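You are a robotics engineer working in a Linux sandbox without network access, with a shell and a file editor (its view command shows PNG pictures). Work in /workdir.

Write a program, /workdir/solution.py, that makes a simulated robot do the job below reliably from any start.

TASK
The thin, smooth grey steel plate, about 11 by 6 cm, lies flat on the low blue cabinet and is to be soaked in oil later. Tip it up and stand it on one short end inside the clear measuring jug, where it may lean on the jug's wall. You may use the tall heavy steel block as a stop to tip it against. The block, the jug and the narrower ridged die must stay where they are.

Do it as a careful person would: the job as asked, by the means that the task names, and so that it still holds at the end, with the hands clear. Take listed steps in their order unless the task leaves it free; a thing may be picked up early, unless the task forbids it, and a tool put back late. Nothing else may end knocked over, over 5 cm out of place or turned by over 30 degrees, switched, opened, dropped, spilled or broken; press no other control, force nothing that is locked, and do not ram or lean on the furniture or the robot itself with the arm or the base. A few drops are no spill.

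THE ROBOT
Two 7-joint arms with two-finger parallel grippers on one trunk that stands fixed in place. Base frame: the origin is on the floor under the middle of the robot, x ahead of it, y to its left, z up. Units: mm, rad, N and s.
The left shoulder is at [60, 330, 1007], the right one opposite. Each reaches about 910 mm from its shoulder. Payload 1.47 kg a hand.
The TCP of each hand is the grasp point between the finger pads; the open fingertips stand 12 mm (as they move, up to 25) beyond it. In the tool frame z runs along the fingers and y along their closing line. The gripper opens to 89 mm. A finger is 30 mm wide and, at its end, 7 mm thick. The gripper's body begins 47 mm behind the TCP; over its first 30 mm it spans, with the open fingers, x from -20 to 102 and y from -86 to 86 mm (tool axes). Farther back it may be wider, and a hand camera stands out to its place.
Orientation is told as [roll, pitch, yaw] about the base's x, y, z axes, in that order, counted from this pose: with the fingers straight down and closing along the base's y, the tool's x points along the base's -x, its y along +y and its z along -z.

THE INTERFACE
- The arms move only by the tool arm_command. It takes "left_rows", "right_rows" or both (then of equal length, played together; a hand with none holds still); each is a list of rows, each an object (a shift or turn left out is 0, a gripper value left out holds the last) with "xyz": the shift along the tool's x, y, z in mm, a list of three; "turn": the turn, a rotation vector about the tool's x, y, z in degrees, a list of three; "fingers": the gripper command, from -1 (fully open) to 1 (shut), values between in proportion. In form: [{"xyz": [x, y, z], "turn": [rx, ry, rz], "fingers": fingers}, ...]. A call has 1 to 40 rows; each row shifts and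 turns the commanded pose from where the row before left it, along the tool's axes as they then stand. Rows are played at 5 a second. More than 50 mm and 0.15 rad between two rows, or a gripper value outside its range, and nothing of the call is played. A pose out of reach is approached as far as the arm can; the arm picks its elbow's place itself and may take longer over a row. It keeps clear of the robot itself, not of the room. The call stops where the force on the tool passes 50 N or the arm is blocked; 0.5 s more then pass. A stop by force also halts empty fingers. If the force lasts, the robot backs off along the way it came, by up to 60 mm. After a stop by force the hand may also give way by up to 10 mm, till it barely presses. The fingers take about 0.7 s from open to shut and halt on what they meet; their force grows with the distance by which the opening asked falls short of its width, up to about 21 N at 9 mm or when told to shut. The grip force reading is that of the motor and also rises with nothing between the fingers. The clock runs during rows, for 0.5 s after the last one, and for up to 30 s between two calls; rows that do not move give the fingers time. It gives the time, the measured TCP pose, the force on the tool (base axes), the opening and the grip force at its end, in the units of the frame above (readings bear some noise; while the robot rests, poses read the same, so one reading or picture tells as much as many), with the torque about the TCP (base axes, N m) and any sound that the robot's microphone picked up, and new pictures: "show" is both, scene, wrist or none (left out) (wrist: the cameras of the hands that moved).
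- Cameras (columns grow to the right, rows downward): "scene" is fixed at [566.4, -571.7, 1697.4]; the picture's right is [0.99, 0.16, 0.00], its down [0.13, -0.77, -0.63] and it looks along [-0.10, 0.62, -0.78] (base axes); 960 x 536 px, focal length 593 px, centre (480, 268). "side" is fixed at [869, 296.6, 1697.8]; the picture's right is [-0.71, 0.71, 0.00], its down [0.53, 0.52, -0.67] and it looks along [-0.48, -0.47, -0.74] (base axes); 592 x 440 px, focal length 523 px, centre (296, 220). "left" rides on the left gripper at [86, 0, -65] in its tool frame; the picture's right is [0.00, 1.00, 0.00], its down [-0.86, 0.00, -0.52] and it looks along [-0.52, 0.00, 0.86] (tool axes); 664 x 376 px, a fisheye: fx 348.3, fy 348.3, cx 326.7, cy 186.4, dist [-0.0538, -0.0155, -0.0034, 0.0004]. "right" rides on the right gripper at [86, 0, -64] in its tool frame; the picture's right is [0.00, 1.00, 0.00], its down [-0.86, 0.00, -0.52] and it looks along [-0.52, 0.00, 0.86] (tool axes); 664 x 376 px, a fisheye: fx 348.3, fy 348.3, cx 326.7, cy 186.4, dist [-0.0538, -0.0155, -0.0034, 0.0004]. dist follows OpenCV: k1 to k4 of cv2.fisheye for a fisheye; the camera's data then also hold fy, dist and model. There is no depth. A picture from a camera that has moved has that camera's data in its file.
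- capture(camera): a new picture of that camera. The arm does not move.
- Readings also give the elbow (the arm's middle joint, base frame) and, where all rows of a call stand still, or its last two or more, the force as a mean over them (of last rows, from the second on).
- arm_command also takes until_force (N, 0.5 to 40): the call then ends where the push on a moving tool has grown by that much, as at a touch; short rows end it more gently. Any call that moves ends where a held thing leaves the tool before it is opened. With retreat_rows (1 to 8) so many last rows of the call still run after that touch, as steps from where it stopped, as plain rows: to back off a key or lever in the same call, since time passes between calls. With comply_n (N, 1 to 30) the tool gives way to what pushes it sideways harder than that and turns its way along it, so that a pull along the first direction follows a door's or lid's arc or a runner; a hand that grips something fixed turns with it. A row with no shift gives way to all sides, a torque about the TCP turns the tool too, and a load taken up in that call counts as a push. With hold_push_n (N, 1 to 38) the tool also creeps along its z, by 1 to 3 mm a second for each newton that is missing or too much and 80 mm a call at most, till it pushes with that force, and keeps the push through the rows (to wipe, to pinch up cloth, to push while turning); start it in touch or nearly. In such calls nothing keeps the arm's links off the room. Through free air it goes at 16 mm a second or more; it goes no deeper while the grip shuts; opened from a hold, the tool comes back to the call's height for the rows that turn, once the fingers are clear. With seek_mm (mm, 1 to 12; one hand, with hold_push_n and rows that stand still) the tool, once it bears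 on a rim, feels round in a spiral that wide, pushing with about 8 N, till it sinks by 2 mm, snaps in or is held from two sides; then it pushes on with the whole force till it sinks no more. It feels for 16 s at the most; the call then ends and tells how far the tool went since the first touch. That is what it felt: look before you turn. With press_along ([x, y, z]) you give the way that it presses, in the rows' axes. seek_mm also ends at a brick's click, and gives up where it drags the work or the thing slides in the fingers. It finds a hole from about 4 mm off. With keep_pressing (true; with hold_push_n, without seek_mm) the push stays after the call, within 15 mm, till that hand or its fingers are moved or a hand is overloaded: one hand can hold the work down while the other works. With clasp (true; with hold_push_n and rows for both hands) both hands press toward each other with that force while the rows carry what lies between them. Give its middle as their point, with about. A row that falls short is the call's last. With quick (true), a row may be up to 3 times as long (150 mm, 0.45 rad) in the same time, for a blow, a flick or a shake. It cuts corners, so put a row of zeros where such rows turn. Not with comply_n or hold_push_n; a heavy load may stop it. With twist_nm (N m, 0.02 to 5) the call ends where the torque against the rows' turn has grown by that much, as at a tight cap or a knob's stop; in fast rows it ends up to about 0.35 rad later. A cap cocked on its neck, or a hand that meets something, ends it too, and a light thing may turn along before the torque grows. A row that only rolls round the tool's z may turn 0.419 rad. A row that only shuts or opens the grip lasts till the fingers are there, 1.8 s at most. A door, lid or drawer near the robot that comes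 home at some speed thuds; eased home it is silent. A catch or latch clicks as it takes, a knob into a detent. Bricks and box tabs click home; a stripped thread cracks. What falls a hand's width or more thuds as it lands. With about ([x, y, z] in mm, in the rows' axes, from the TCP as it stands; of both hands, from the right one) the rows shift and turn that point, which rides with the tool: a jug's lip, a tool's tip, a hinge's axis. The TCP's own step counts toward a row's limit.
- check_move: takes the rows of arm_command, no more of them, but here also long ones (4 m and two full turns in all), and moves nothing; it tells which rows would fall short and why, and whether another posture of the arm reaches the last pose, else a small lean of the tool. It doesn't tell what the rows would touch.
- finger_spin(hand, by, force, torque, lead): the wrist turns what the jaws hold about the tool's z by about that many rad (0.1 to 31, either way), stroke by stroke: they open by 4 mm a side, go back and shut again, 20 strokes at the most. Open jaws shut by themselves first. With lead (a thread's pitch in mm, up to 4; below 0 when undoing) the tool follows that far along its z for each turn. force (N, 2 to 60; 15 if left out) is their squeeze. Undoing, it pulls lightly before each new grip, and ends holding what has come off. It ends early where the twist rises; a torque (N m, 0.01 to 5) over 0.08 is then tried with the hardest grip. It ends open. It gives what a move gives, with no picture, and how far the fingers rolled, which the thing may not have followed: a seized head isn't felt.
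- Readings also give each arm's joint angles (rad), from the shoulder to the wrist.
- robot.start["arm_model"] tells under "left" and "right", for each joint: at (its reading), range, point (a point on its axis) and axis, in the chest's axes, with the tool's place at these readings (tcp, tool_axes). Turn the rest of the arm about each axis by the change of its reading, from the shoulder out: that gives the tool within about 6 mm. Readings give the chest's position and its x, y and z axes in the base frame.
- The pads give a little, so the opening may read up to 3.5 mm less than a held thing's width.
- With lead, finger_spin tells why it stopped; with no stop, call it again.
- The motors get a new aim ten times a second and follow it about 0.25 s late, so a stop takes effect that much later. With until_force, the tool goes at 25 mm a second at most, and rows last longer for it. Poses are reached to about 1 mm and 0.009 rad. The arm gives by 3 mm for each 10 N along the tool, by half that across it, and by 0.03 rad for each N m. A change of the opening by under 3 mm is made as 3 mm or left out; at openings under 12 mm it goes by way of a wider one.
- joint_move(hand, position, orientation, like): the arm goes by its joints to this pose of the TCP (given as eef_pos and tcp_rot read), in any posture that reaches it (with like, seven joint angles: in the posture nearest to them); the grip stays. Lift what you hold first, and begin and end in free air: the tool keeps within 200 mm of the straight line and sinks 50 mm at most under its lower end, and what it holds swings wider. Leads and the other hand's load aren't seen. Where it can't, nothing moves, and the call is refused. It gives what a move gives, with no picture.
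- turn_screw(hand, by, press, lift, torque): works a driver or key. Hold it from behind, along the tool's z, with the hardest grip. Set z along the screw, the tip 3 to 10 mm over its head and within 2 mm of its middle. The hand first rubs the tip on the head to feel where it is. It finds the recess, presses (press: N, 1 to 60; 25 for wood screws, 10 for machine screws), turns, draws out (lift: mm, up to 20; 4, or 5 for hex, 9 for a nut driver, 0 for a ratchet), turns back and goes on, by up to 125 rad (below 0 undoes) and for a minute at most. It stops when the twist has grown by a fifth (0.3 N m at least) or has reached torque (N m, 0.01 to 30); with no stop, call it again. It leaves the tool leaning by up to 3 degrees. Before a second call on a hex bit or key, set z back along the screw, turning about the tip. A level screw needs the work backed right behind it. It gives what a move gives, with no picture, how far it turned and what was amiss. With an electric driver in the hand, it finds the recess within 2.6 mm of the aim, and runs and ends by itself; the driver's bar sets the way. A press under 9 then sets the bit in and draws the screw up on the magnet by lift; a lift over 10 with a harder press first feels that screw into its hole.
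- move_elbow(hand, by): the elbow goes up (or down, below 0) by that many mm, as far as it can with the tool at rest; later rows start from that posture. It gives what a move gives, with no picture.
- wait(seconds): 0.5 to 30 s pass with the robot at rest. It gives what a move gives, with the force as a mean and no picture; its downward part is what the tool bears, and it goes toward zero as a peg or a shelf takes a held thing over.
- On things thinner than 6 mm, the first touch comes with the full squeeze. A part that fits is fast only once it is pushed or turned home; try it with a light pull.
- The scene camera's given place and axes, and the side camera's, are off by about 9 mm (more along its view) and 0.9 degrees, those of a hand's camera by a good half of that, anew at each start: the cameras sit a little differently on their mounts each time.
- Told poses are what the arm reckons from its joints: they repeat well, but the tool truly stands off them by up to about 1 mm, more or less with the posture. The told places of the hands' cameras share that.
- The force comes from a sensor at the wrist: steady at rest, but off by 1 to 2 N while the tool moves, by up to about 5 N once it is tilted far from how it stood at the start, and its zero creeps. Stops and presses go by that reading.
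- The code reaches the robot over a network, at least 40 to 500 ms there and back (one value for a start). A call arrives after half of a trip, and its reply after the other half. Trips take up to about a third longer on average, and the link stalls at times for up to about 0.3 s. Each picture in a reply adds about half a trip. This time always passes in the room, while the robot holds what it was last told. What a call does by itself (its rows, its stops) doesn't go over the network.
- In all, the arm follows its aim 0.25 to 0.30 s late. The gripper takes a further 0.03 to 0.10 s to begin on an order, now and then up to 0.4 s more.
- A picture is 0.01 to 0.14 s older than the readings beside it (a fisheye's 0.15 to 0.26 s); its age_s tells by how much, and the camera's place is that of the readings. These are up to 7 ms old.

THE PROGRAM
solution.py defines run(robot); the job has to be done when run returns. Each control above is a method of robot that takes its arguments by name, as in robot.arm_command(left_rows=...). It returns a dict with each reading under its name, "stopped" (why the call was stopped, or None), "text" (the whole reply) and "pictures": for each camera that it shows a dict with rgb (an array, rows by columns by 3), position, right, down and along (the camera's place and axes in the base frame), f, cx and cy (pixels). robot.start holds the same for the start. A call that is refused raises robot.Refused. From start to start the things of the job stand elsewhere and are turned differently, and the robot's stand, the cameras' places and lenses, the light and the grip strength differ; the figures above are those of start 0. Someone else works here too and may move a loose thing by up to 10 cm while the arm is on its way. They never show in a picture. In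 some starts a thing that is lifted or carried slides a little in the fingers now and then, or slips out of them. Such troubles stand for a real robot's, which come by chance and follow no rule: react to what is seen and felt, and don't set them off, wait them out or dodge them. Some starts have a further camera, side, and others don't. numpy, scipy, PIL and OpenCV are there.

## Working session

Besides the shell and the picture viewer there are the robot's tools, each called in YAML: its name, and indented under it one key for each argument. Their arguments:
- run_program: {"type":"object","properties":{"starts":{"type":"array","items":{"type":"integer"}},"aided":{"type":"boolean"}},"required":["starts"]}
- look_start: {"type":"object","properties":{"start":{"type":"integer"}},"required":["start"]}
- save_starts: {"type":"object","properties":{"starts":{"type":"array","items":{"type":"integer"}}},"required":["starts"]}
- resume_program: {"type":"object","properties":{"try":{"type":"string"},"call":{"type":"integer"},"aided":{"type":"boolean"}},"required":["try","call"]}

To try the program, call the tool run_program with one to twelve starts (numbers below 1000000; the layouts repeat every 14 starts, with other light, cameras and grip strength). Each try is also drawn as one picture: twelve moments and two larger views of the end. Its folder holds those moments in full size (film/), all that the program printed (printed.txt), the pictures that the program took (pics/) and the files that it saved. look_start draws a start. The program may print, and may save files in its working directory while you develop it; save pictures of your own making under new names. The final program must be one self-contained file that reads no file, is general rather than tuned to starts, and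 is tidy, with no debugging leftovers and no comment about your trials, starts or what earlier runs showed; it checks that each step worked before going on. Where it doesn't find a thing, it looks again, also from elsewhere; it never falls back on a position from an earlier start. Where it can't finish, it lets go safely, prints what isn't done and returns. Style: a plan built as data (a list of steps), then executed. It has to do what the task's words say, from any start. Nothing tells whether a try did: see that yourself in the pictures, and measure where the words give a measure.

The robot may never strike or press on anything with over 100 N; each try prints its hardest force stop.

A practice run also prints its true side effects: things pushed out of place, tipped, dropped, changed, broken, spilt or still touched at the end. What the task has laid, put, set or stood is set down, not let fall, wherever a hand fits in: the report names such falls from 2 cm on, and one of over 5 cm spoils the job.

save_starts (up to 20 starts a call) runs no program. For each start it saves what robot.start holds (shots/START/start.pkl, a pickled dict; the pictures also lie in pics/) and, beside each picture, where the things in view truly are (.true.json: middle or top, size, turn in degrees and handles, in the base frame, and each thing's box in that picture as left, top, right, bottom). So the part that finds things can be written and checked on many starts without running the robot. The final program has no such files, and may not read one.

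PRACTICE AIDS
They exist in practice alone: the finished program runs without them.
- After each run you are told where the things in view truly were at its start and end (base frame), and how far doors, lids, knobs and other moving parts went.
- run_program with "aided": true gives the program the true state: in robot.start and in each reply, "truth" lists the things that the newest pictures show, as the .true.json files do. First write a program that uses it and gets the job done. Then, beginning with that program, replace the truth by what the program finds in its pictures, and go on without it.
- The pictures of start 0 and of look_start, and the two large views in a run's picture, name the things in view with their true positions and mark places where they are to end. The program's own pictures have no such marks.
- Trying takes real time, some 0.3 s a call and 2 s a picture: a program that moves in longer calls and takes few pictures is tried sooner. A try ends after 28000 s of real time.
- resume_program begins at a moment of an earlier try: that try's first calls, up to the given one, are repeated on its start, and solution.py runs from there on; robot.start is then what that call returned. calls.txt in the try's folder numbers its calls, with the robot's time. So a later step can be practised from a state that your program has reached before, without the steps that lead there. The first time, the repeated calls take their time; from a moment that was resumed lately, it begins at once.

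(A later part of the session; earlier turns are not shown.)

```bash
cd /workdir && wc -l src/*.py && cat src/a_head.py src/b_views.py src/c_find.py
```

```text
  106 src/a_head.py
  136 src/b_views.py
  159 src/c_find.py
  180 src/d_model.py
  249 src/e_plan.py
  257 src/f_work.py
 1087 total
"""Tip the steel plate up and stand it on a short end in the measuring jug.

The hand cameras survey the cabinet. One hand takes the plate by its long edges and tips it
onto a short end; the hand nearer to the jug takes it there by its faces and sets it down in
the jug. Every stage is planned as a list of steps from what was seen last, and is planned
anew when a step's check fails. Units are mm, N and degrees, in the robot's base frame.
"""
from dataclasses import dataclass, replace
from functools import cache
from itertools import combinations, islice, product

import cv2
import numpy as np
from scipy.ndimage import map_coordinates
from scipy.optimize import least_squares, minimize
from scipy.spatial.transform import Rotation

HANDS = ("left", "right")
UP = np.array([0.0, 0.0, 1.0])

# Sizes of the things: length, width, height.
CABINET = (624, 580, 14)        # the top and the lip round it
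PLATE = (110, 60, 14)
PLATE_ON_EDGE = (110, 14, 60)
PLATE_ON_END = (60, 14, 110)
DIE = (100, 40, 22)
BLOCK = (80, 60, 120)
BIN = (136, 266, 75)
JUG = (120, 120, 145)
JUG_FLOOR = 4                   # thickness
JUG_INSIDE, JUG_RIM, JUG_SPOUT, JUG_HANDLE = 46, 58.5, 71, 101      # radii

# The room in front of the robot that is searched for the cabinet's top.
SEARCH_MIDDLE, SEARCH_HALF, SEARCH_HEIGHTS = (730, 50), 440, (740, 941)


# ---------------------------------------------------------------- geometry

def about(axis, degrees):
    return Rotation.from_euler(axis, degrees, degrees=True).as_matrix()


def wrap(angle, period=360):
    return (angle + period / 2) % period - period / 2


def toward(heading):
    return np.array([np.cos(np.radians(heading)), np.sin(np.radians(heading)), 0.0])


def bearing(vector):
    return float(np.degrees(np.arctan2(vector[1], vector[0])))


def tool_pose(reply, hand):
    """The measured TCP and the tool's axes (as columns)."""
    turn = Rotation.from_euler("xyz", reply[hand + "_tcp_rot"]).as_matrix()
    return np.array(reply[hand + "_eef_pos"], float), turn @ np.diag([-1.0, 1.0, -1.0])


def fingertip(opening):
    """How far the fingertips stand beyond the TCP: they swing forward as they shut."""
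    return np.sqrt(55.0 ** 2 - (opening / 2 - 9) ** 2) - 30


def finger_boxes(opening):
    """Pads, backs and knuckles of both fingers as (low, high) corners in the tool frame."""
    gap, tip = opening / 2, fingertip(opening)
    one = [((-15, gap, tip - 45), (15, gap + 8, tip)),
           ((-10, gap, tip - 48), (10, gap + 17, tip - 18)),
           ((-10, gap, tip - 70), (10, gap + 34, tip - 48)),
           ((-8, gap, -80), (8, min(gap + 53, 87), -45))]
    return one + [((a[0], -b[1], a[2]), (b[0], -a[1], b[2])) for a, b in one]


def corners(low, high):
    return np.array(list(product(*zip(low, high))), float)


@dataclass(frozen=True)
class Thing:
    """Something that stands level: the middle of its foot, its turn and its size."""
    foot: np.ndarray
    yaw: float
    size: tuple
    score: float = 1.0

    @property
    def middle(self):
        return self.foot + UP * self.size[2] / 2

    @property
    def top(self):
        return self.foot + UP * self.size[2]

    def distance(self, points):
        """Distance of points from the thing's box, below zero inside it."""
        out = np.abs((points - self.middle) @ about("z", self.yaw)) - np.array(self.size) / 2
        return np.linalg.norm(np.maximum(out, 0), axis=-1) + np.minimum(out.max(-1), 0)

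    def inset(self, points):
        """How far inside the thing's footprint points lie, seen from above."""
        local = ((points - self.foot) @ about("z", self.yaw))[..., :2]
        return (np.array(self.size[:2]) / 2 - np.abs(local)).min(-1)


# ---------------------------------------------------------------- pictures

class View:
    """One fisheye picture of a hand camera, with the fingers masked out."""

    def __init__(self, reply, hand, mount=(0,) * 6):
        picture = reply["pictures"][hand]
        self.hand = hand
        self.focal = np.array([picture["f"], picture["fy"]], float)
        self.centre = np.array([picture["cx"], picture["cy"]], float)
        self.dist = np.array(picture["dist"], float)
        self.told_place = np.array(picture["position"], float)
        self.told_axes = np.array([picture[k] for k in ("right", "down", "along")], float).T
        self.correct(mount)
        rgb = picture["rgb"].astype(np.float32)
        self.red = np.log(blur(rgb[..., 0], 0.6) + 12)
        self.paint = np.log(np.maximum(blur(rgb[..., 2] - rgb[..., 0], 0.6), 0) + 30)
        self.blue = np.log(blur(rgb[..., 2], 0.6) + 12) - self.red
        self.clear = np.zeros(rgb.shape[:2], np.float32)
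        cv2.circle(self.clear, tuple(self.centre.astype(int)), int(0.93 * self.focal[0]), 1, -1)
        tcp, axes = tool_pose(reply, hand)
        for low, high in finger_boxes(reply[hand + "_opening"]):
            self.hide(tcp + corners(np.subtract(low, 3), np.add(high, 3)) @ axes.T)

    def correct(self, mount):
        """Apply the camera's mounting error: a shift and a turn in its own axes."""
        self.place = self.told_place + self.told_axes @ mount[:3]
        self.axes = self.told_axes @ Rotation.from_rotvec(mount[3:], degrees=True).as_matrix()

    def hide(self, points):
        cv2.fillConvexPoly(self.clear, cv2.convexHull(self.pixels(points).astype(np.int32)), 0)

    def pixels(self, points):
        local = (points - self.place) @ self.axes
        radius = np.hypot(local[..., 0], local[..., 1]) + 1e-9
        angle = np.minimum(np.arctan2(radius, local[..., 2]), 1.5)
        angle = angle * np.polyval([*self.dist[::-1], 1], angle ** 2)
        return self.centre + self.focal * local[..., :2] * (angle / radius)[..., None]

    def sample(self, channel, points):
        """A channel's values at a grid of points, and where they are in plain sight."""
        pixels = self.pixels(points).astype(np.float32)
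        values = cv2.remap(getattr(self, channel), pixels, None, cv2.INTER_LINEAR,
                           borderMode=cv2.BORDER_REPLICATE)
        return values, cv2.remap(self.clear, pixels, None, cv2.INTER_LINEAR) > 0.99


def level_grid(middle, half, step):
    """Points of a level square; x grows with the first index and y with the second."""
    ticks = np.arange(-(half // step), half // step + 1) * step
    return middle + np.stack(np.meshgrid(ticks, ticks, [0], indexing="ij"), -1)[:, :, 0]


def blur(image, sigma):
    return cv2.GaussianBlur(image, (0, 0), sigma)


def shrink(mask, by):
    return cv2.erode(mask.astype(np.uint8), np.ones((2 * by + 1,) * 2, np.uint8)) > 0


# ---------------------------------------------------------------- calibration

def paint_pattern(view, grid):
    """The stains on blue paint as they would lie on this grid, and where they are seen."""
    red, seen = view.sample("red", grid)
    blue, _ = view.sample("blue", grid)
    return blur(red, 0.8) - blur(red, 5), seen & (blur(blue, 5) > 0.3)


def rough_top_height(views):
    """The height at which the views agree best on the cabinet's stains."""
    def agreement(height):
        grid = level_grid(np.array([*SEARCH_MIDDLE, height]), SEARCH_HALF, 6)
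        maps = [np.clip(pattern, -0.15, 0.15) * seen
                for pattern, seen in (paint_pattern(view, grid) for view in views)]
        return sum((a * b).sum() for a, b in combinations(maps, 2))
    return max(np.arange(*SEARCH_HEIGHTS, 8.0), key=agreement)


def stain_matches(first, second, grid, patch=12, search=9):
    """Pairs of grid points at which two rectified views show the same stains."""
    (a, a_seen), (b, b_seen) = first, second
    usable = shrink(a_seen, patch) & shrink(b_seen, patch)
    reach, step = patch + search, grid[1, 0, 0] - grid[0, 0, 0]
    for i, j in product(range(reach, len(a) - reach, patch), repeat=2):
        if not usable[i, j]:
            continue
        fit = cv2.matchTemplate(b[i - reach:i + reach + 1, j - reach:j + reach + 1],
                                a[i - patch:i + patch + 1, j - patch:j + patch + 1],
                                cv2.TM_CCOEFF_NORMED)
        u, v = np.unravel_index(fit.argmax(), fit.shape)
        if fit[u, v] > 0.75 and 0 < u < 2 * search and 0 < v < 2 * search:
            shift = [u + peak_offset(fit[u - 1:u + 2, v]), v + peak_offset(fit[u, v - 1:v + 2])]
            yield grid[i, j], grid[i, j] + np.append(np.subtract(shift, search), 0) * step


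def peak_offset(three):
    left, top, right = three
    return 0.5 * (right - left) / max(2 * top - left - right, 1e-9)


def calibrate(views):
    """Each camera's mounting error and the top's height, from stains seen in several views."""
    def apply(guess):
        mounts = dict(zip(HANDS, guess[:12].reshape(2, 6)))
        for view in views:
            view.correct(mounts[view.hand])
        return mounts

    def on_top(view, rays, height):
        rays = rays @ view.axes.T
        return (view.place + rays * (height - view.place[2]) / rays[:, 2:])[:, :2]

    def misfit(guess):
        apply(guess)
        gaps = [on_top(a, p, guess[12]) - on_top(b, q, guess[12]) for a, p, b, q in pairs]
        return np.append(np.concatenate(gaps), guess[:12] / np.tile([4] * 3 + [0.4] * 3, 2))

    guess = np.append(np.zeros(12), rough_top_height(views))
    for step in (3.0, 2.0):
        grid = level_grid(np.array([*SEARCH_MIDDLE, guess[12]]), SEARCH_HALF, step)
        pairs = []
        for (a, first), (b, second) in combinations([(v, paint_pattern(v, grid)) for v in views], 2):
            found = np.array(list(stain_matches(first, second, grid)))
            if len(found):
                pairs.append((a, (found[:, 0] - a.place) @ a.axes, b, (found[:, 1] - b.place) @ b.axes))
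        if sum(len(pair[1]) for pair in pairs) < 100:
            return None
        for loss in ("soft_l1", "cauchy"):
            guess = least_squares(misfit, guess, loss=loss, x_scale="jac").x
        mounts = apply(guess)
        if DEBUG: r = misfit(guess)[:-12]; print('  calib', step, len(r) // 2, 'med', np.median(np.abs(r)).round(2), guess.round(1))
    return mounts, guess[12]


# ---------------------------------------------------------------- finding things

@dataclass(frozen=True)
class Outline:
    """The upper outline of a thing. Points and normals are complex, one row for each side."""
    size: tuple
    points: np.ndarray
    normals: np.ndarray
    channel: str
    order: int              # 1: a step from dark outside to light inside; 2: a thin light line
    period: float           # the turn after which it looks the same
    step: float             # the grain of the coarse search
    least: float            # the lowest score that counts as seen

    def placed(self, yaw):
        turn = np.exp(1j * np.radians(yaw))
        return self.points * turn, (self.normals * turn) ** self.order


def box_outline(size, channel, step, least, sides=4):
    """With sides=1 the rectangle is scored as a whole, so that one side may be hidden."""
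    outward = np.repeat([1, 1j, -1, -1j], 14).reshape(sides, -1)
    square = outward * (1 + 1j * np.tile(np.linspace(-0.9, 0.9, 14), 4).reshape(sides, -1))
    points = square.real * size[0] / 2 + 1j * square.imag * size[1] / 2
    return Outline(size, points, -outward, channel, 1, 180, step, least)


def rim_outline():
    """The jug's rim; the handle is at yaw 0 and the spout opposite."""
    angles = np.arange(0, 360, 4.0)
    radii = JUG_RIM + (JUG_SPOUT - JUG_RIM) * np.exp(-((angles - 180) / 17.5) ** 2)
    points = radii * np.exp(1j * np.radians(angles))
    normals = 1j * (np.roll(points, 1) - np.roll(points, -1))
    return Outline(JUG, points[None], (normals / np.abs(normals))[None], "red", 2, 360, 1.5, 0.4)


OUTLINES = {outline.size: outline for outline in (
    box_outline(CABINET, "paint", 5, 0.3, sides=1),
    box_outline(BIN, "paint", 3, 0.5, sides=1),
    box_outline(BLOCK, "red", 2, 0.35),
    box_outline(DIE, "red", 2, 0.5),
    box_outline(PLATE, "red", 2, 0.55),
    box_outline(PLATE_ON_EDGE, "red", 2, 0.6),
    box_outline(PLATE_ON_END, "red", 2, 0.6),
    rim_outline())}
SURE = 0.7      # the score asked of a find in a single picture


def line_field(views, outline, grid):
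    """Strength and direction of steps or thin lines on a level grid, averaged over the views."""
    step = grid[1, 0, 0] - grid[0, 0, 0]
    sigma = max(1.0, 1.3 / step)
    total, weights = 0, 0
    for view in views:
        values, seen = view.sample(outline.channel, grid)
        dx, dy = np.gradient(blur(values, sigma))
        if outline.order == 1:
            lines, usual = (dx + 1j * dy) * sigma, 0.05
        else:
            (dxx, dxy), (_, dyy) = np.gradient(dx), np.gradient(dy)
            lines, usual = (dyy - dxx - 2j * dxy) * sigma ** 2, 0.02
        ray = view.place - grid
        weight = shrink(seen, 1) * np.maximum(ray[..., 2], 0) / (ray ** 2).sum(-1)
        total, weights = total + weight * lines / np.hypot(np.abs(lines), usual), weights + weight
    return (total / np.maximum(weights, 1e-9)).astype(np.complex64), weights > 0


def side_score(sides):
    """An outline is only as good as its weakest side allows."""
    return (np.mean(sides, 0) + np.min(sides, 0)) / 2


def search(views, outline, middle, half, allowed):
    """The best place and turn of an outline on a coarse grid."""
    step, radius = outline.step, np.abs(outline.points).max()
    edge = int(radius / step) + 1
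    grid = level_grid(middle, (half // step + edge) * step, step)
    lines, _ = line_field(views, outline, grid)
    real, imag = np.ascontiguousarray(lines.real), np.ascontiguousarray(lines.imag)
    inner = grid[edge:-edge, edge:-edge]
    count, barred = len(inner), 9 * ~allowed(inner)
    best = (-np.inf, None, None)
    turn = np.degrees(1.5 * step / radius) if outline.order == 1 else 12
    for yaw in np.arange(0, outline.period, turn):
        sides = np.zeros((len(outline.points), count, count), np.float32)
        for side, points, normals in zip(sides, *outline.placed(yaw)):
            for point, normal in zip(points / step, normals / len(points)):
                i, j = edge + round(point.real), edge + round(point.imag)
                cv2.scaleAdd(real[i:i + count, j:j + count], normal.real, side, side)
                cv2.scaleAdd(imag[i:i + count, j:j + count], normal.imag, side, side)
        scores = side_score(sides) - barred
        at = np.unravel_index(scores.argmax(), scores.shape)
        if scores[at] > best[0]:
            best = (scores[at], inner[at], yaw)
    return best[1:]


def polish(views, thing):
    """Refine a thing's place and turn, and score it by the parts of its outline in sight."""
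    outline = OUTLINES[thing.size]
    step, radius = outline.step / 3, np.abs(outline.points).max()
    grid = level_grid(thing.top, radius + 5 * outline.step, step)
    lines, seen = line_field(views, outline, grid)

    def sides(guess):
        points, normals = outline.placed(thing.yaw + np.degrees(guess[2] / radius))
        points = (points + complex(*guess[:2])) / step
        at = np.array([points.real, points.imag]) + len(grid) // 2
        fit = (map_coordinates(lines, at, order=1) * normals.conj()).real.mean(1)
        return fit, map_coordinates(seen, at, order=0).mean(1)

    simplex = np.vstack([np.zeros(3), np.eye(3) * outline.step])
    guess = minimize(lambda g: -sides(g)[0].sum(), simplex[0], method="Nelder-Mead",
                     options=dict(initial_simplex=simplex, xatol=0.05)).x
    fit, share = sides(guess)
    in_sight = share > 0.3
    enough = in_sight.mean() > 0.7 and share.mean() > 0.4
    return Thing(thing.foot + [*guess[:2], 0], thing.yaw + np.degrees(guess[2] / radius), thing.size,
                 float(side_score(fit[in_sight] / share[in_sight])) if enough else 0.0)


def find(views, size, around, half, allowed=lambda points: np.ones(points.shape[:-1], bool)):
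    """The thing of this size that stands within a square round a point, or None."""
    top, yaw = search(views, OUTLINES[size], around + UP * size[2], half, allowed)
    thing = polish(views, Thing(top - UP * size[2], yaw, size))
    if DEBUG: print('    find', size, thing.foot.round(1), round(thing.yaw, 1), round(thing.score, 2))
    return thing if thing.score >= OUTLINES[size].least else None


def find_again(view, thing):
    """A known thing in a single picture: where it was, or else up to 13 cm away."""
    again = polish([view], thing)
    if DEBUG: print('    again', thing.size, (again.foot - thing.foot).round(1), round(again.yaw - thing.yaw, 1), round(again.score, 2))
    if again.score < SURE:
        again = find([view], thing.size, thing.foot, 130)
    return again if again and again.score >= SURE else None


def find_all(views, height):
    """The cabinet and what stands on it, by name; things not seen are left out."""
    cabinet = find(views, CABINET, np.array([*SEARCH_MIDDLE, height]), 150)
    if cabinet is None:
        return None, {}

    def on_cabinet(size, apart_from=None):
        def allowed(points):
            apart = apart_from is None or jug_distance(apart_from, points) > 0
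            return (cabinet.inset(points) > 0) & apart
        return find(views, size, cabinet.foot, max(CABINET) / 2 + 20, allowed)

    things = {name: on_cabinet(size) for name, size in
              (("jug", JUG), ("block", BLOCK), ("die", DIE), ("bin", BIN))}
    plates = [on_cabinet(size, things["jug"]) for size in (PLATE, PLATE_ON_EDGE, PLATE_ON_END)]
    if things["jug"]:
        plates.append(find(views, PLATE_ON_END, things["jug"].foot + UP * JUG_FLOOR, 40))
    things["plate"] = max(filter(None, plates), key=lambda plate: plate.score, default=None)
    return cabinet, {name: thing for name, thing in things.items() if thing}
```

```bash
cd /workdir && cat src/d_model.py src/e_plan.py
```

```text
# ---------------------------------------------------------------- the hand among the things
# A pose is [x, y, z, heading, lean, spin]: the TCP, the direction in which the fingers lean
# away from straight down, by how much, and the turn about them (0: the camera is on top).

HAND_BOXES = [((-20, -50, -85), (20, 50, -47)),       # palm
              ((-37, -56, -150), (37, 56, -85)),      # body
              ((-58, -20, -130), (-37, 20, -82)),     # box on its back
              ((66, -22, -85), (102, 22, -47)),       # camera
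              ((37, -8, -125), (75, 8, -85)),         # its stalk
              ((-48, -48, -215), (48, 48, -150))]     # flange
WRIST_BACK, WRIST_ASIDE, WRIST_RADIUS = 247, 76, 50   # the wrist joint, from the TCP
ARM_REACH = 638                                       # shoulder to wrist, short of stretched
WIDE_OPEN = 88
MARGIN = 4


def axes_of(pose):
    heading, lean, spin = pose[3:]
    return Rotation.from_euler("ZYZ", [heading, 180 - lean, spin + 180], degrees=True).as_matrix()


def pose_with(point, at, heading, lean, spin=0):
    """The pose that brings a point of the tool frame to a place."""
    pose = np.array([0, 0, 0, heading, lean, spin], float)
    pose[:3] = at - axes_of(pose) @ point
    return pose


def shifted(pose, shift):
    return pose + [*shift, 0, 0, 0]


def backed(pose, by):
    return shifted(pose, -by * axes_of(pose)[:, 2])


def densify(path, stride, turn):
    """Poses along a path, after its first, at most so many mm and degrees apart."""
    poses = []
    for a, b in zip(path, path[1:]):
        heading, lean, spin = b[3:] - a[3:]
        cosines = np.cos(np.radians([a[4], b[4]]))
        angle = np.sqrt(heading ** 2 + lean ** 2 + spin ** 2 - 2 * min(heading * spin * cosines))
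        count = max(1, int(np.ceil(max(np.linalg.norm(b[:3] - a[:3]) / stride, angle / turn))))
        poses += list(np.linspace(a, b, count + 1)[1:])
    return poses


def box_points(low, high, spacing=18):
    """Points over the surface of a box."""
    ticks = [np.linspace(a, b, 1 + int(np.ceil((b - a) / spacing))) for a, b in zip(low, high)]
    points = np.array(list(product(*ticks)))
    return points[(np.isclose(points, low) | np.isclose(points, high)).any(1)]


@cache
def hand_points(opening):
    """The hand as points of the tool frame, and the radius that goes with each."""
    points = np.vstack([box_points(*box) for box in HAND_BOXES + finger_boxes(opening)])
    wrist = np.array([WRIST_ASIDE * toward(a) - UP * WRIST_BACK for a in range(0, 360, 30)])
    return np.vstack([points, wrist]), np.repeat([0, WRIST_RADIUS], [len(points), len(wrist)])


def jug_distance(jug, points):
    """Distance from the jug with its spout and handle, taken as solid and a little larger."""
    local = points - jug.foot
    body = np.maximum(np.hypot(local[..., 0], local[..., 1]) - JUG[0] / 2, local[..., 2] - JUG[2])
    across = Thing(jug.foot + toward(jug.yaw) * (JUG_HANDLE - JUG_SPOUT) / 2, jug.yaw,
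                   (JUG_HANDLE + JUG_SPOUT, 26, JUG[2]))
    return np.minimum(body, across.distance(points)) - 8


@dataclass(frozen=True)
class Load:
    """The plate as it sits in the fingers, in the tool frame."""
    middle: np.ndarray
    axes: np.ndarray
    size: tuple

    @classmethod
    def gripped(cls, plate, pose):
        axes = axes_of(pose)
        return cls((plate.middle - pose[:3]) @ axes, axes.T @ about("z", plate.yaw), plate.size)

    @property
    def width(self):
        return self.size[np.abs(self.axes[1]).argmax()]

    @property
    def points(self):
        half = np.array(self.size) / 2
        return self.middle + box_points(-half, half) @ self.axes.T

    def over(self, place, gap, heading, lean, spin=0):
        """The pose that holds the plate's middle over a place, its lowest corner a gap above."""
        rise = axes_of([0, 0, 0, heading, lean, spin])[2] @ self.axes
        return pose_with(self.middle, place + UP * (gap + np.abs(rise) @ self.size / 2), heading, lean, spin)

    def rested(self, pose, height):
        """The plate once it is let go from this pose onto a support of this height."""
        axes = axes_of(pose) @ self.axes
        upright = np.abs(axes[2]).argmax()
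        short, long = sorted({0, 1, 2} - {upright}, key=lambda k: self.size[k])
        middle = pose[:3] + axes_of(pose) @ self.middle
        return Thing(np.array([*middle[:2], height]), bearing(axes[:, long]),
                     (self.size[long], self.size[short], self.size[upright]))


@dataclass
class Scene:
    """What is known of the cabinet and the things on it, and where the shoulders are."""
    shoulders: dict
    cabinet: Thing = None
    things: dict = None

    @property
    def height(self):
        return self.cabinet.foot[2]

    def with_plate(self, plate):
        return replace(self, things={**self.things, "plate": plate})

    def plate_in_jug(self):
        offset = self.things["plate"].foot - self.things["jug"].foot
        return self.things["plate"].size == PLATE_ON_END and np.hypot(*offset[:2]) < JUG_INSIDE

    def nearer_hand(self, place):
        return min(HANDS, key=lambda hand: np.linalg.norm(place - self.shoulders[hand]))

    def outward(self, hand, place):
        return bearing(place - self.shoulders[hand])

    def reaches(self, hand, pose):
        offset, along = pose[:3] - self.shoulders[hand], axes_of(pose)[:, 2]
        aside = np.linalg.norm(np.cross(offset, along))
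        return np.hypot(offset @ along - WRIST_BACK, aside - WRIST_ASIDE) <= ARM_REACH

    def distance(self, points, ignore=()):
        """Distance of points from the cabinet's lip and from the things on the cabinet."""
        gaps = [np.maximum(self.cabinet.inset(points) - 5, points[..., 2] - self.cabinet.top[2])]
        gaps += [jug_distance(thing, points) if name == "jug" else thing.distance(points)
                 for name, thing in self.things.items() if name not in ignore]
        return np.min(gaps, 0)

    def passable(self, hand, path, opening, load=None, ignore=(), margin=MARGIN):
        """Whether a path is in reach and the hand, with its load, keeps clear along it."""
        poses = [path[0], *densify(path, 20, 12)]
        if not all(self.reaches(hand, pose) for pose in poses):
            return False
        points, radii = hand_points(opening)
        if load:
            points, ignore = np.vstack([points, load.points]), (*ignore, "plate")
            radii = np.pad(radii, (0, len(points) - len(radii)))
        points = np.array([pose[:3] + points @ axes_of(pose).T for pose in poses])
        return ((points[..., 2] - radii).min() > self.height - 0.5
                and (self.distance(points, ignore) - radii).min() >= margin)

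    def route(self, hand, start, goal, opening):
        """Waypoints for an empty hand: out from among the things, then straight or over them."""
        def raised(pose):
            pose = shifted(pose, UP * max(0, self.height + 260 - pose[2]))
            while not self.reaches(hand, pose):
                pose = shifted(pose, -10 * toward(self.outward(hand, pose[:3])))
            return pose

        out = [] if self.passable(hand, [start], opening, margin=20) else [backed(start, 80)]
        start = (out or [start])[0]
        for via in ([], [raised(start)], [raised(goal)]):
            if self.passable(hand, [start, *via, goal], opening, margin=15):
                return [*out, *via, goal]
        return [*out, raised(start), raised(goal), goal]

    def spots(self, room):
        """Places on the cabinet with at least this much room round them, and the room at each."""
        places = level_grid(self.cabinet.foot, max(CABINET) / 2, 20).reshape(-1, 3)
        rooms = self.distance(places, ignore=["plate"])
        keep = (rooms >= room) & (self.cabinet.inset(places) >= room)
        return places[keep], np.minimum(rooms, self.cabinet.inset(places))[keep]


# ---------------------------------------------------------------- planning

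SURVEY = [{"left": [600, 270, 1220, -80, 50, 0], "right": [600, -190, 1200, 80, 50, 0]},
          {"left": [700, 200, 1190, -10, 33, 0], "right": [680, -130, 1170, 10, 33, 0]},
          {"left": [540, 150, 1220, -20, 18, 0], "right": [540, -130, 1170, 20, 18, 0]}]
REST = {"left": np.array([430, 340, 1230, -10, 20, 0.0]), "right": np.array([430, -340, 1230, 10, 20, 0.0])}

TIP_LEAN = 50           # a half turn of the hand at this lean swaps level and upright
CARRY_GAP = 32          # under the plate while it is carried over the cabinet
RIM_GAP = 28            # under the plate while it is carried over the jug's rim
TIP_GAP = 2             # under the fingertips when they are beside the lying plate
FACE_OPENING, LET_GO_OPENING = 50, 27


@dataclass(frozen=True)
class Step:
    """One action of a hand. Each action is a method of Worker that checks its own outcome."""
    action: str
    hand: str
    path: tuple = ()
    opening: float = None
    thing: str = None
    tolerance: float = None
    height: float = None


@dataclass(frozen=True)
class Grip:
    hand: str
    pose: np.ndarray
    opening: float
    stand_off: float
    load: Load

    @property
    def ready(self):
        return backed(self.pose, self.stand_off)

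    def fits(self, scene):
        return (scene.passable(self.hand, [self.ready, self.pose], self.opening)
                and scene.passable(self.hand, [self.pose], self.load.width, ignore=["plate"]))


def lying_grips(scene, hand, lean):
    """Grips across the middle of the lying plate, the fingers leaning along its length."""
    plate = scene.things["plate"]
    outward = scene.outward(hand, plate.foot)
    for turn in sorted((wrap(plate.yaw + half - outward) for half in (0, 180)), key=abs):
        heading = outward + turn
        if plate.size == PLATE:
            behind = toward(heading) * 15 * max(0, 1 - lean / 47)
            pose = pose_with([-15, 0, fingertip(PLATE[1])], plate.foot - behind + UP * TIP_GAP, heading, lean)
        else:
            pose = pose_with([0, 0, 26], plate.middle, heading, lean)
        load = Load.gripped(plate, pose)
        for opening in (WIDE_OPEN, 76) if plate.size == PLATE else (FACE_OPENING,):
            grip = Grip(hand, pose, opening, 100, load)
            if abs(turn) < 125 and grip.fits(scene):
                yield grip
                break


def rim_clearance(lean):
    """How high above the TCP the lowest edge of the leaning hand's body is."""
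    cos, sin = np.cos(np.radians(lean)), np.sin(np.radians(lean))
    return min(45 * cos - 10 * sin, 47 * cos - 20 * sin, 82 * cos - 58 * sin)


def standing_grips(scene, hand):
    """Grips on the faces of the standing plate with which it can be set down in the jug.

    They are as upright as the reach allows and as deep as the jug's rim allows.
    """
    plate, jug = scene.things["plate"], scene.things["jug"]
    outward = scene.outward(hand, plate.foot)
    heading = outward + wrap(plate.yaw - outward, 180)
    for lean in range(15, 51, 5):
        cos, sin = np.cos(np.radians(lean)), np.sin(np.radians(lean))
        above = JUG[2] - JUG_FLOOR - PLATE[0] + MARGIN - rim_clearance(lean)
        above = min(above, 25 * cos + 15 * sin - 16)
        pose = np.array([*(plate.top + UP * above - toward(heading) * 14 * sin), heading, lean, 0])
        grip = Grip(hand, pose, FACE_OPENING, 70, Load.gripped(plate, pose))
        if (grip.fits(scene) and column(scene, hand, grip.load, plate.foot, heading, lean)
                and jug_column(scene, hand, grip.load, lean)):
            yield grip


def column(scene, hand, load, place, heading, lean, low=0):
    """Poses that raise the upright plate over a place till it clears the jug's rim, or None.

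    Higher up the hand leans further where it could not reach otherwise.
    """
    poses = []
    for gap in np.linspace(low, JUG[2] + RIM_GAP, 6):
        most = 0 if gap == low else 4 + gap / 9
        tilted = (load.over(place, gap, heading, lean + tilt) for tilt in np.arange(0, most + 1))
        poses.append(next((pose for pose in tilted if scene.reaches(hand, pose)), None))
    return None if any(pose is None for pose in poses) else poses


def jug_column(scene, hand, load, lean):
    jug = scene.things["jug"]
    poses = column(scene, hand, load, jug.foot, scene.outward(hand, jug.foot), lean, JUG_FLOOR)
    return poses if poses and scene.passable(hand, poses, LET_GO_OPENING, ignore=["jug", "plate"]) else None


def carry_path(scene, grip, place, heading, lean, spin):
    """Lift, carry low while turning to the given angles, and come to rest on a place; or None."""
    start, lifted = scene.things["plate"].foot, []
    for part in np.linspace(0, 1, 9):
        angles = grip.pose[3:] + part * ([heading, lean, spin] - grip.pose[3:])
        lifted.append(grip.load.over(start + part * (place - start), CARRY_GAP, *angles))
    rest = grip.load.over(place, 0, heading, lean, spin)
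    then = scene.with_plate(grip.load.rested(rest, scene.height))
    if (then.passable(grip.hand, [rest, backed(rest, 100)], grip.opening)
            and scene.passable(grip.hand, [*lifted, rest], grip.load.width, grip.load)):
        return lifted, rest
    return None


def approach_steps(scene, poses, hand, ready, opening):
    """Send the other hand to rest, bring this one before the plate, and look."""
    other, = set(HANDS) - {hand}
    return [Step("move", other, scene.route(other, poses[other], REST[other], WIDE_OPEN)),
            Step("move", hand, scene.route(hand, poses[hand], ready, opening), opening),
            Step("look", hand, thing="plate", tolerance=3)]


def take_steps(scene, poses, grip):
    return approach_steps(scene, poses, grip.hand, grip.ready, grip.opening) + [
        Step("move", grip.hand, [backed(grip.pose, 60)]),
        Step("creep", grip.hand, [grip.pose]),
        Step("look", grip.hand, thing="plate", tolerance=7),
        Step("grip", grip.hand)]


def move_plate_steps(scene, poses, grip, lifted, rest):
    hand = grip.hand
    return take_steps(scene, poses, grip) + [
        Step("lift", hand, lifted[:1]),
        Step("move", hand, lifted[1:]),
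        Step("set_down", hand, [rest]),
        Step("let_go", hand, opening=grip.opening, height=scene.height),
        Step("move", hand, [backed(rest, 100)])]


def tip_plans(scene, poses):
    """Tip the lying plate onto a short end, at a free spot where it can be taken to the jug."""
    plate, jug = scene.things["plate"], scene.things["jug"]
    hand, taker = scene.nearer_hand(plate.foot), scene.nearer_hand(jug.foot)
    across = 90 if plate.size == PLATE else 0
    choices = []
    for place, room in zip(*scene.spots(60)):
        cost = (2 * max(0, 130 - room) + 1.5 * max(0, 150 - jug_distance(jug, place))
                + 0.3 * np.linalg.norm(place - plate.foot) + 0.3 * np.linalg.norm(place - jug.foot))
        for turn in range(-60, 61, 15):
            heading = scene.outward(hand, place) + turn
            askew = wrap(heading + across - scene.outward(taker, place), 180)
            choices.append((cost + (turn ** 2 + 2 * askew ** 2) / 60, place, heading))
    choices.sort(key=lambda choice: choice[0])
    for grip in lying_grips(scene, hand, TIP_LEAN):
        for _, place, heading in choices[:800]:
            standing = scene.with_plate(Thing(place, heading + across, PLATE_ON_END))
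            first = 180 if heading > scene.outward(hand, place) else -180
            paths = [carry_path(scene, grip, place, heading, 90 - TIP_LEAN, spin) for spin in (first, -first)]
            if any(paths) and next(standing_grips(standing, taker), None):
                yield from (move_plate_steps(scene, poses, grip, *path) for path in paths if path)


def fetch_plans(scene, poses):
    """Lay the plate down again at a free spot where the grip for tipping it fits."""
    plate = scene.things["plate"]
    hand = scene.nearer_hand(plate.foot)
    places, rooms = scene.spots(75)
    costs = 2 * np.maximum(0, 130 - rooms) + 0.5 * np.linalg.norm(places - plate.foot, axis=1)
    for lean in (20, 30, 40, 60):
        for grip, place, turn in product(lying_grips(scene, hand, lean), places[costs.argsort()], (0, 30, -30)):
            heading = scene.outward(hand, place) + turn
            laid = scene.with_plate(Thing(place, heading, plate.size))
            path = next(lying_grips(laid, hand, TIP_LEAN), None) and carry_path(scene, grip, place, heading, lean, 0)
            if path:
                yield move_plate_steps(scene, poses, grip, *path)


def rake_plans(scene, poses):
    """Draw a plate that no grip fits into the open, with the fingertips behind it."""
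    plate, opening = scene.things["plate"], 30
    hand = scene.nearer_hand(plate.foot)
    outward = scene.outward(hand, plate.foot)
    sides = sorted(range(4), key=lambda side: abs(wrap(plate.yaw + 90 * side - outward)))
    for pull, side, lean in product((70, 35), sides, range(15, 56, 10)):
        heading = outward + wrap(plate.yaw + 90 * side - outward)
        hook = plate.size[side % 2] / 2 + min(plate.size[2], 30) * np.tan(np.radians(lean))
        behind, end = (pose_with([-15, 0, fingertip(opening)], plate.foot + toward(heading) * by + UP * TIP_GAP,
                                 heading, lean) for by in (hook + 7, hook - pull))
        above = shifted(behind, UP * 45)
        ready = backed(above, 70)
        drawn = replace(plate, foot=plate.foot - toward(heading) * pull)
        outline = drawn.middle + Load(0, about("z", drawn.yaw), drawn.size).points
        if (scene.distance(outline, ignore=["plate"]).min() > 10
                and scene.passable(hand, [ready, above, behind], opening)
                and scene.passable(hand, [behind, end], opening, ignore=["plate"])):
            clear = shifted(end, toward(heading) * 8 + UP * 45)
            yield approach_steps(scene, poses, hand, ready, opening) + [
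                Step("move", hand, [above]),
                Step("creep", hand, [behind]),
                Step("rake", hand, [end]),
                Step("move", hand, [clear, backed(clear, 70)]),
                Step("follow", hand, thing="plate")]


def jug_steps(scene, hand, load, pose):
    """Carry the upright plate from this pose over the rim and set it down in the jug; or None."""
    lean = np.degrees(np.arccos(abs(load.axes[2, 2])))
    down = jug_column(scene, hand, load, lean)
    held = load.rested(pose, scene.height)
    up = column(scene, hand, load, held.foot, pose[3], lean)
    if not (down and up and scene.passable(hand, [up[-1], down[-1]], load.width, load)):
        return None
    up = [higher for higher in up if higher[2] > pose[2] + 10]
    hover, entered, low, floor = down[-1], down[-3], down[1], down[0]
    short = max(0, scene.things["jug"].top[2] + MARGIN - floor[2] - rim_clearance(lean))
    return [Step("move", hand, [*up, hover]),
            Step("look", hand, thing="jug", tolerance=3),
            Step("creep", hand, [down[-2], entered]),
            Step("move", hand, [down[2], low]),
            Step("set_down", hand, [floor]) if short < 1 else Step("lower", hand, [shifted(floor, UP * short)]),
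            Step("let_go", hand, opening=LET_GO_OPENING, height=scene.height + JUG_FLOOR),
            Step("move", hand, down[1:]),
            Step("follow", hand, thing="plate")]


def insert_plans(scene, poses):
    """Take the standing plate by its faces and set it down in the jug."""
    hand = scene.nearer_hand(scene.things["jug"].foot)
    for grip in standing_grips(scene, hand):
        lifted = grip.load.over(scene.things["plate"].foot, CARRY_GAP, *grip.pose[3:])
        steps = jug_steps(scene, hand, grip.load, lifted)
        if steps:
            yield take_steps(scene, poses, grip) + [Step("lift", hand, [lifted])] + steps


def stages(scene):
    """The ways to go on from the plate's present state, the most direct first."""
    if scene.things["plate"].size == PLATE_ON_END:
        return [insert_plans]
    return [tip_plans, fetch_plans, rake_plans]
```

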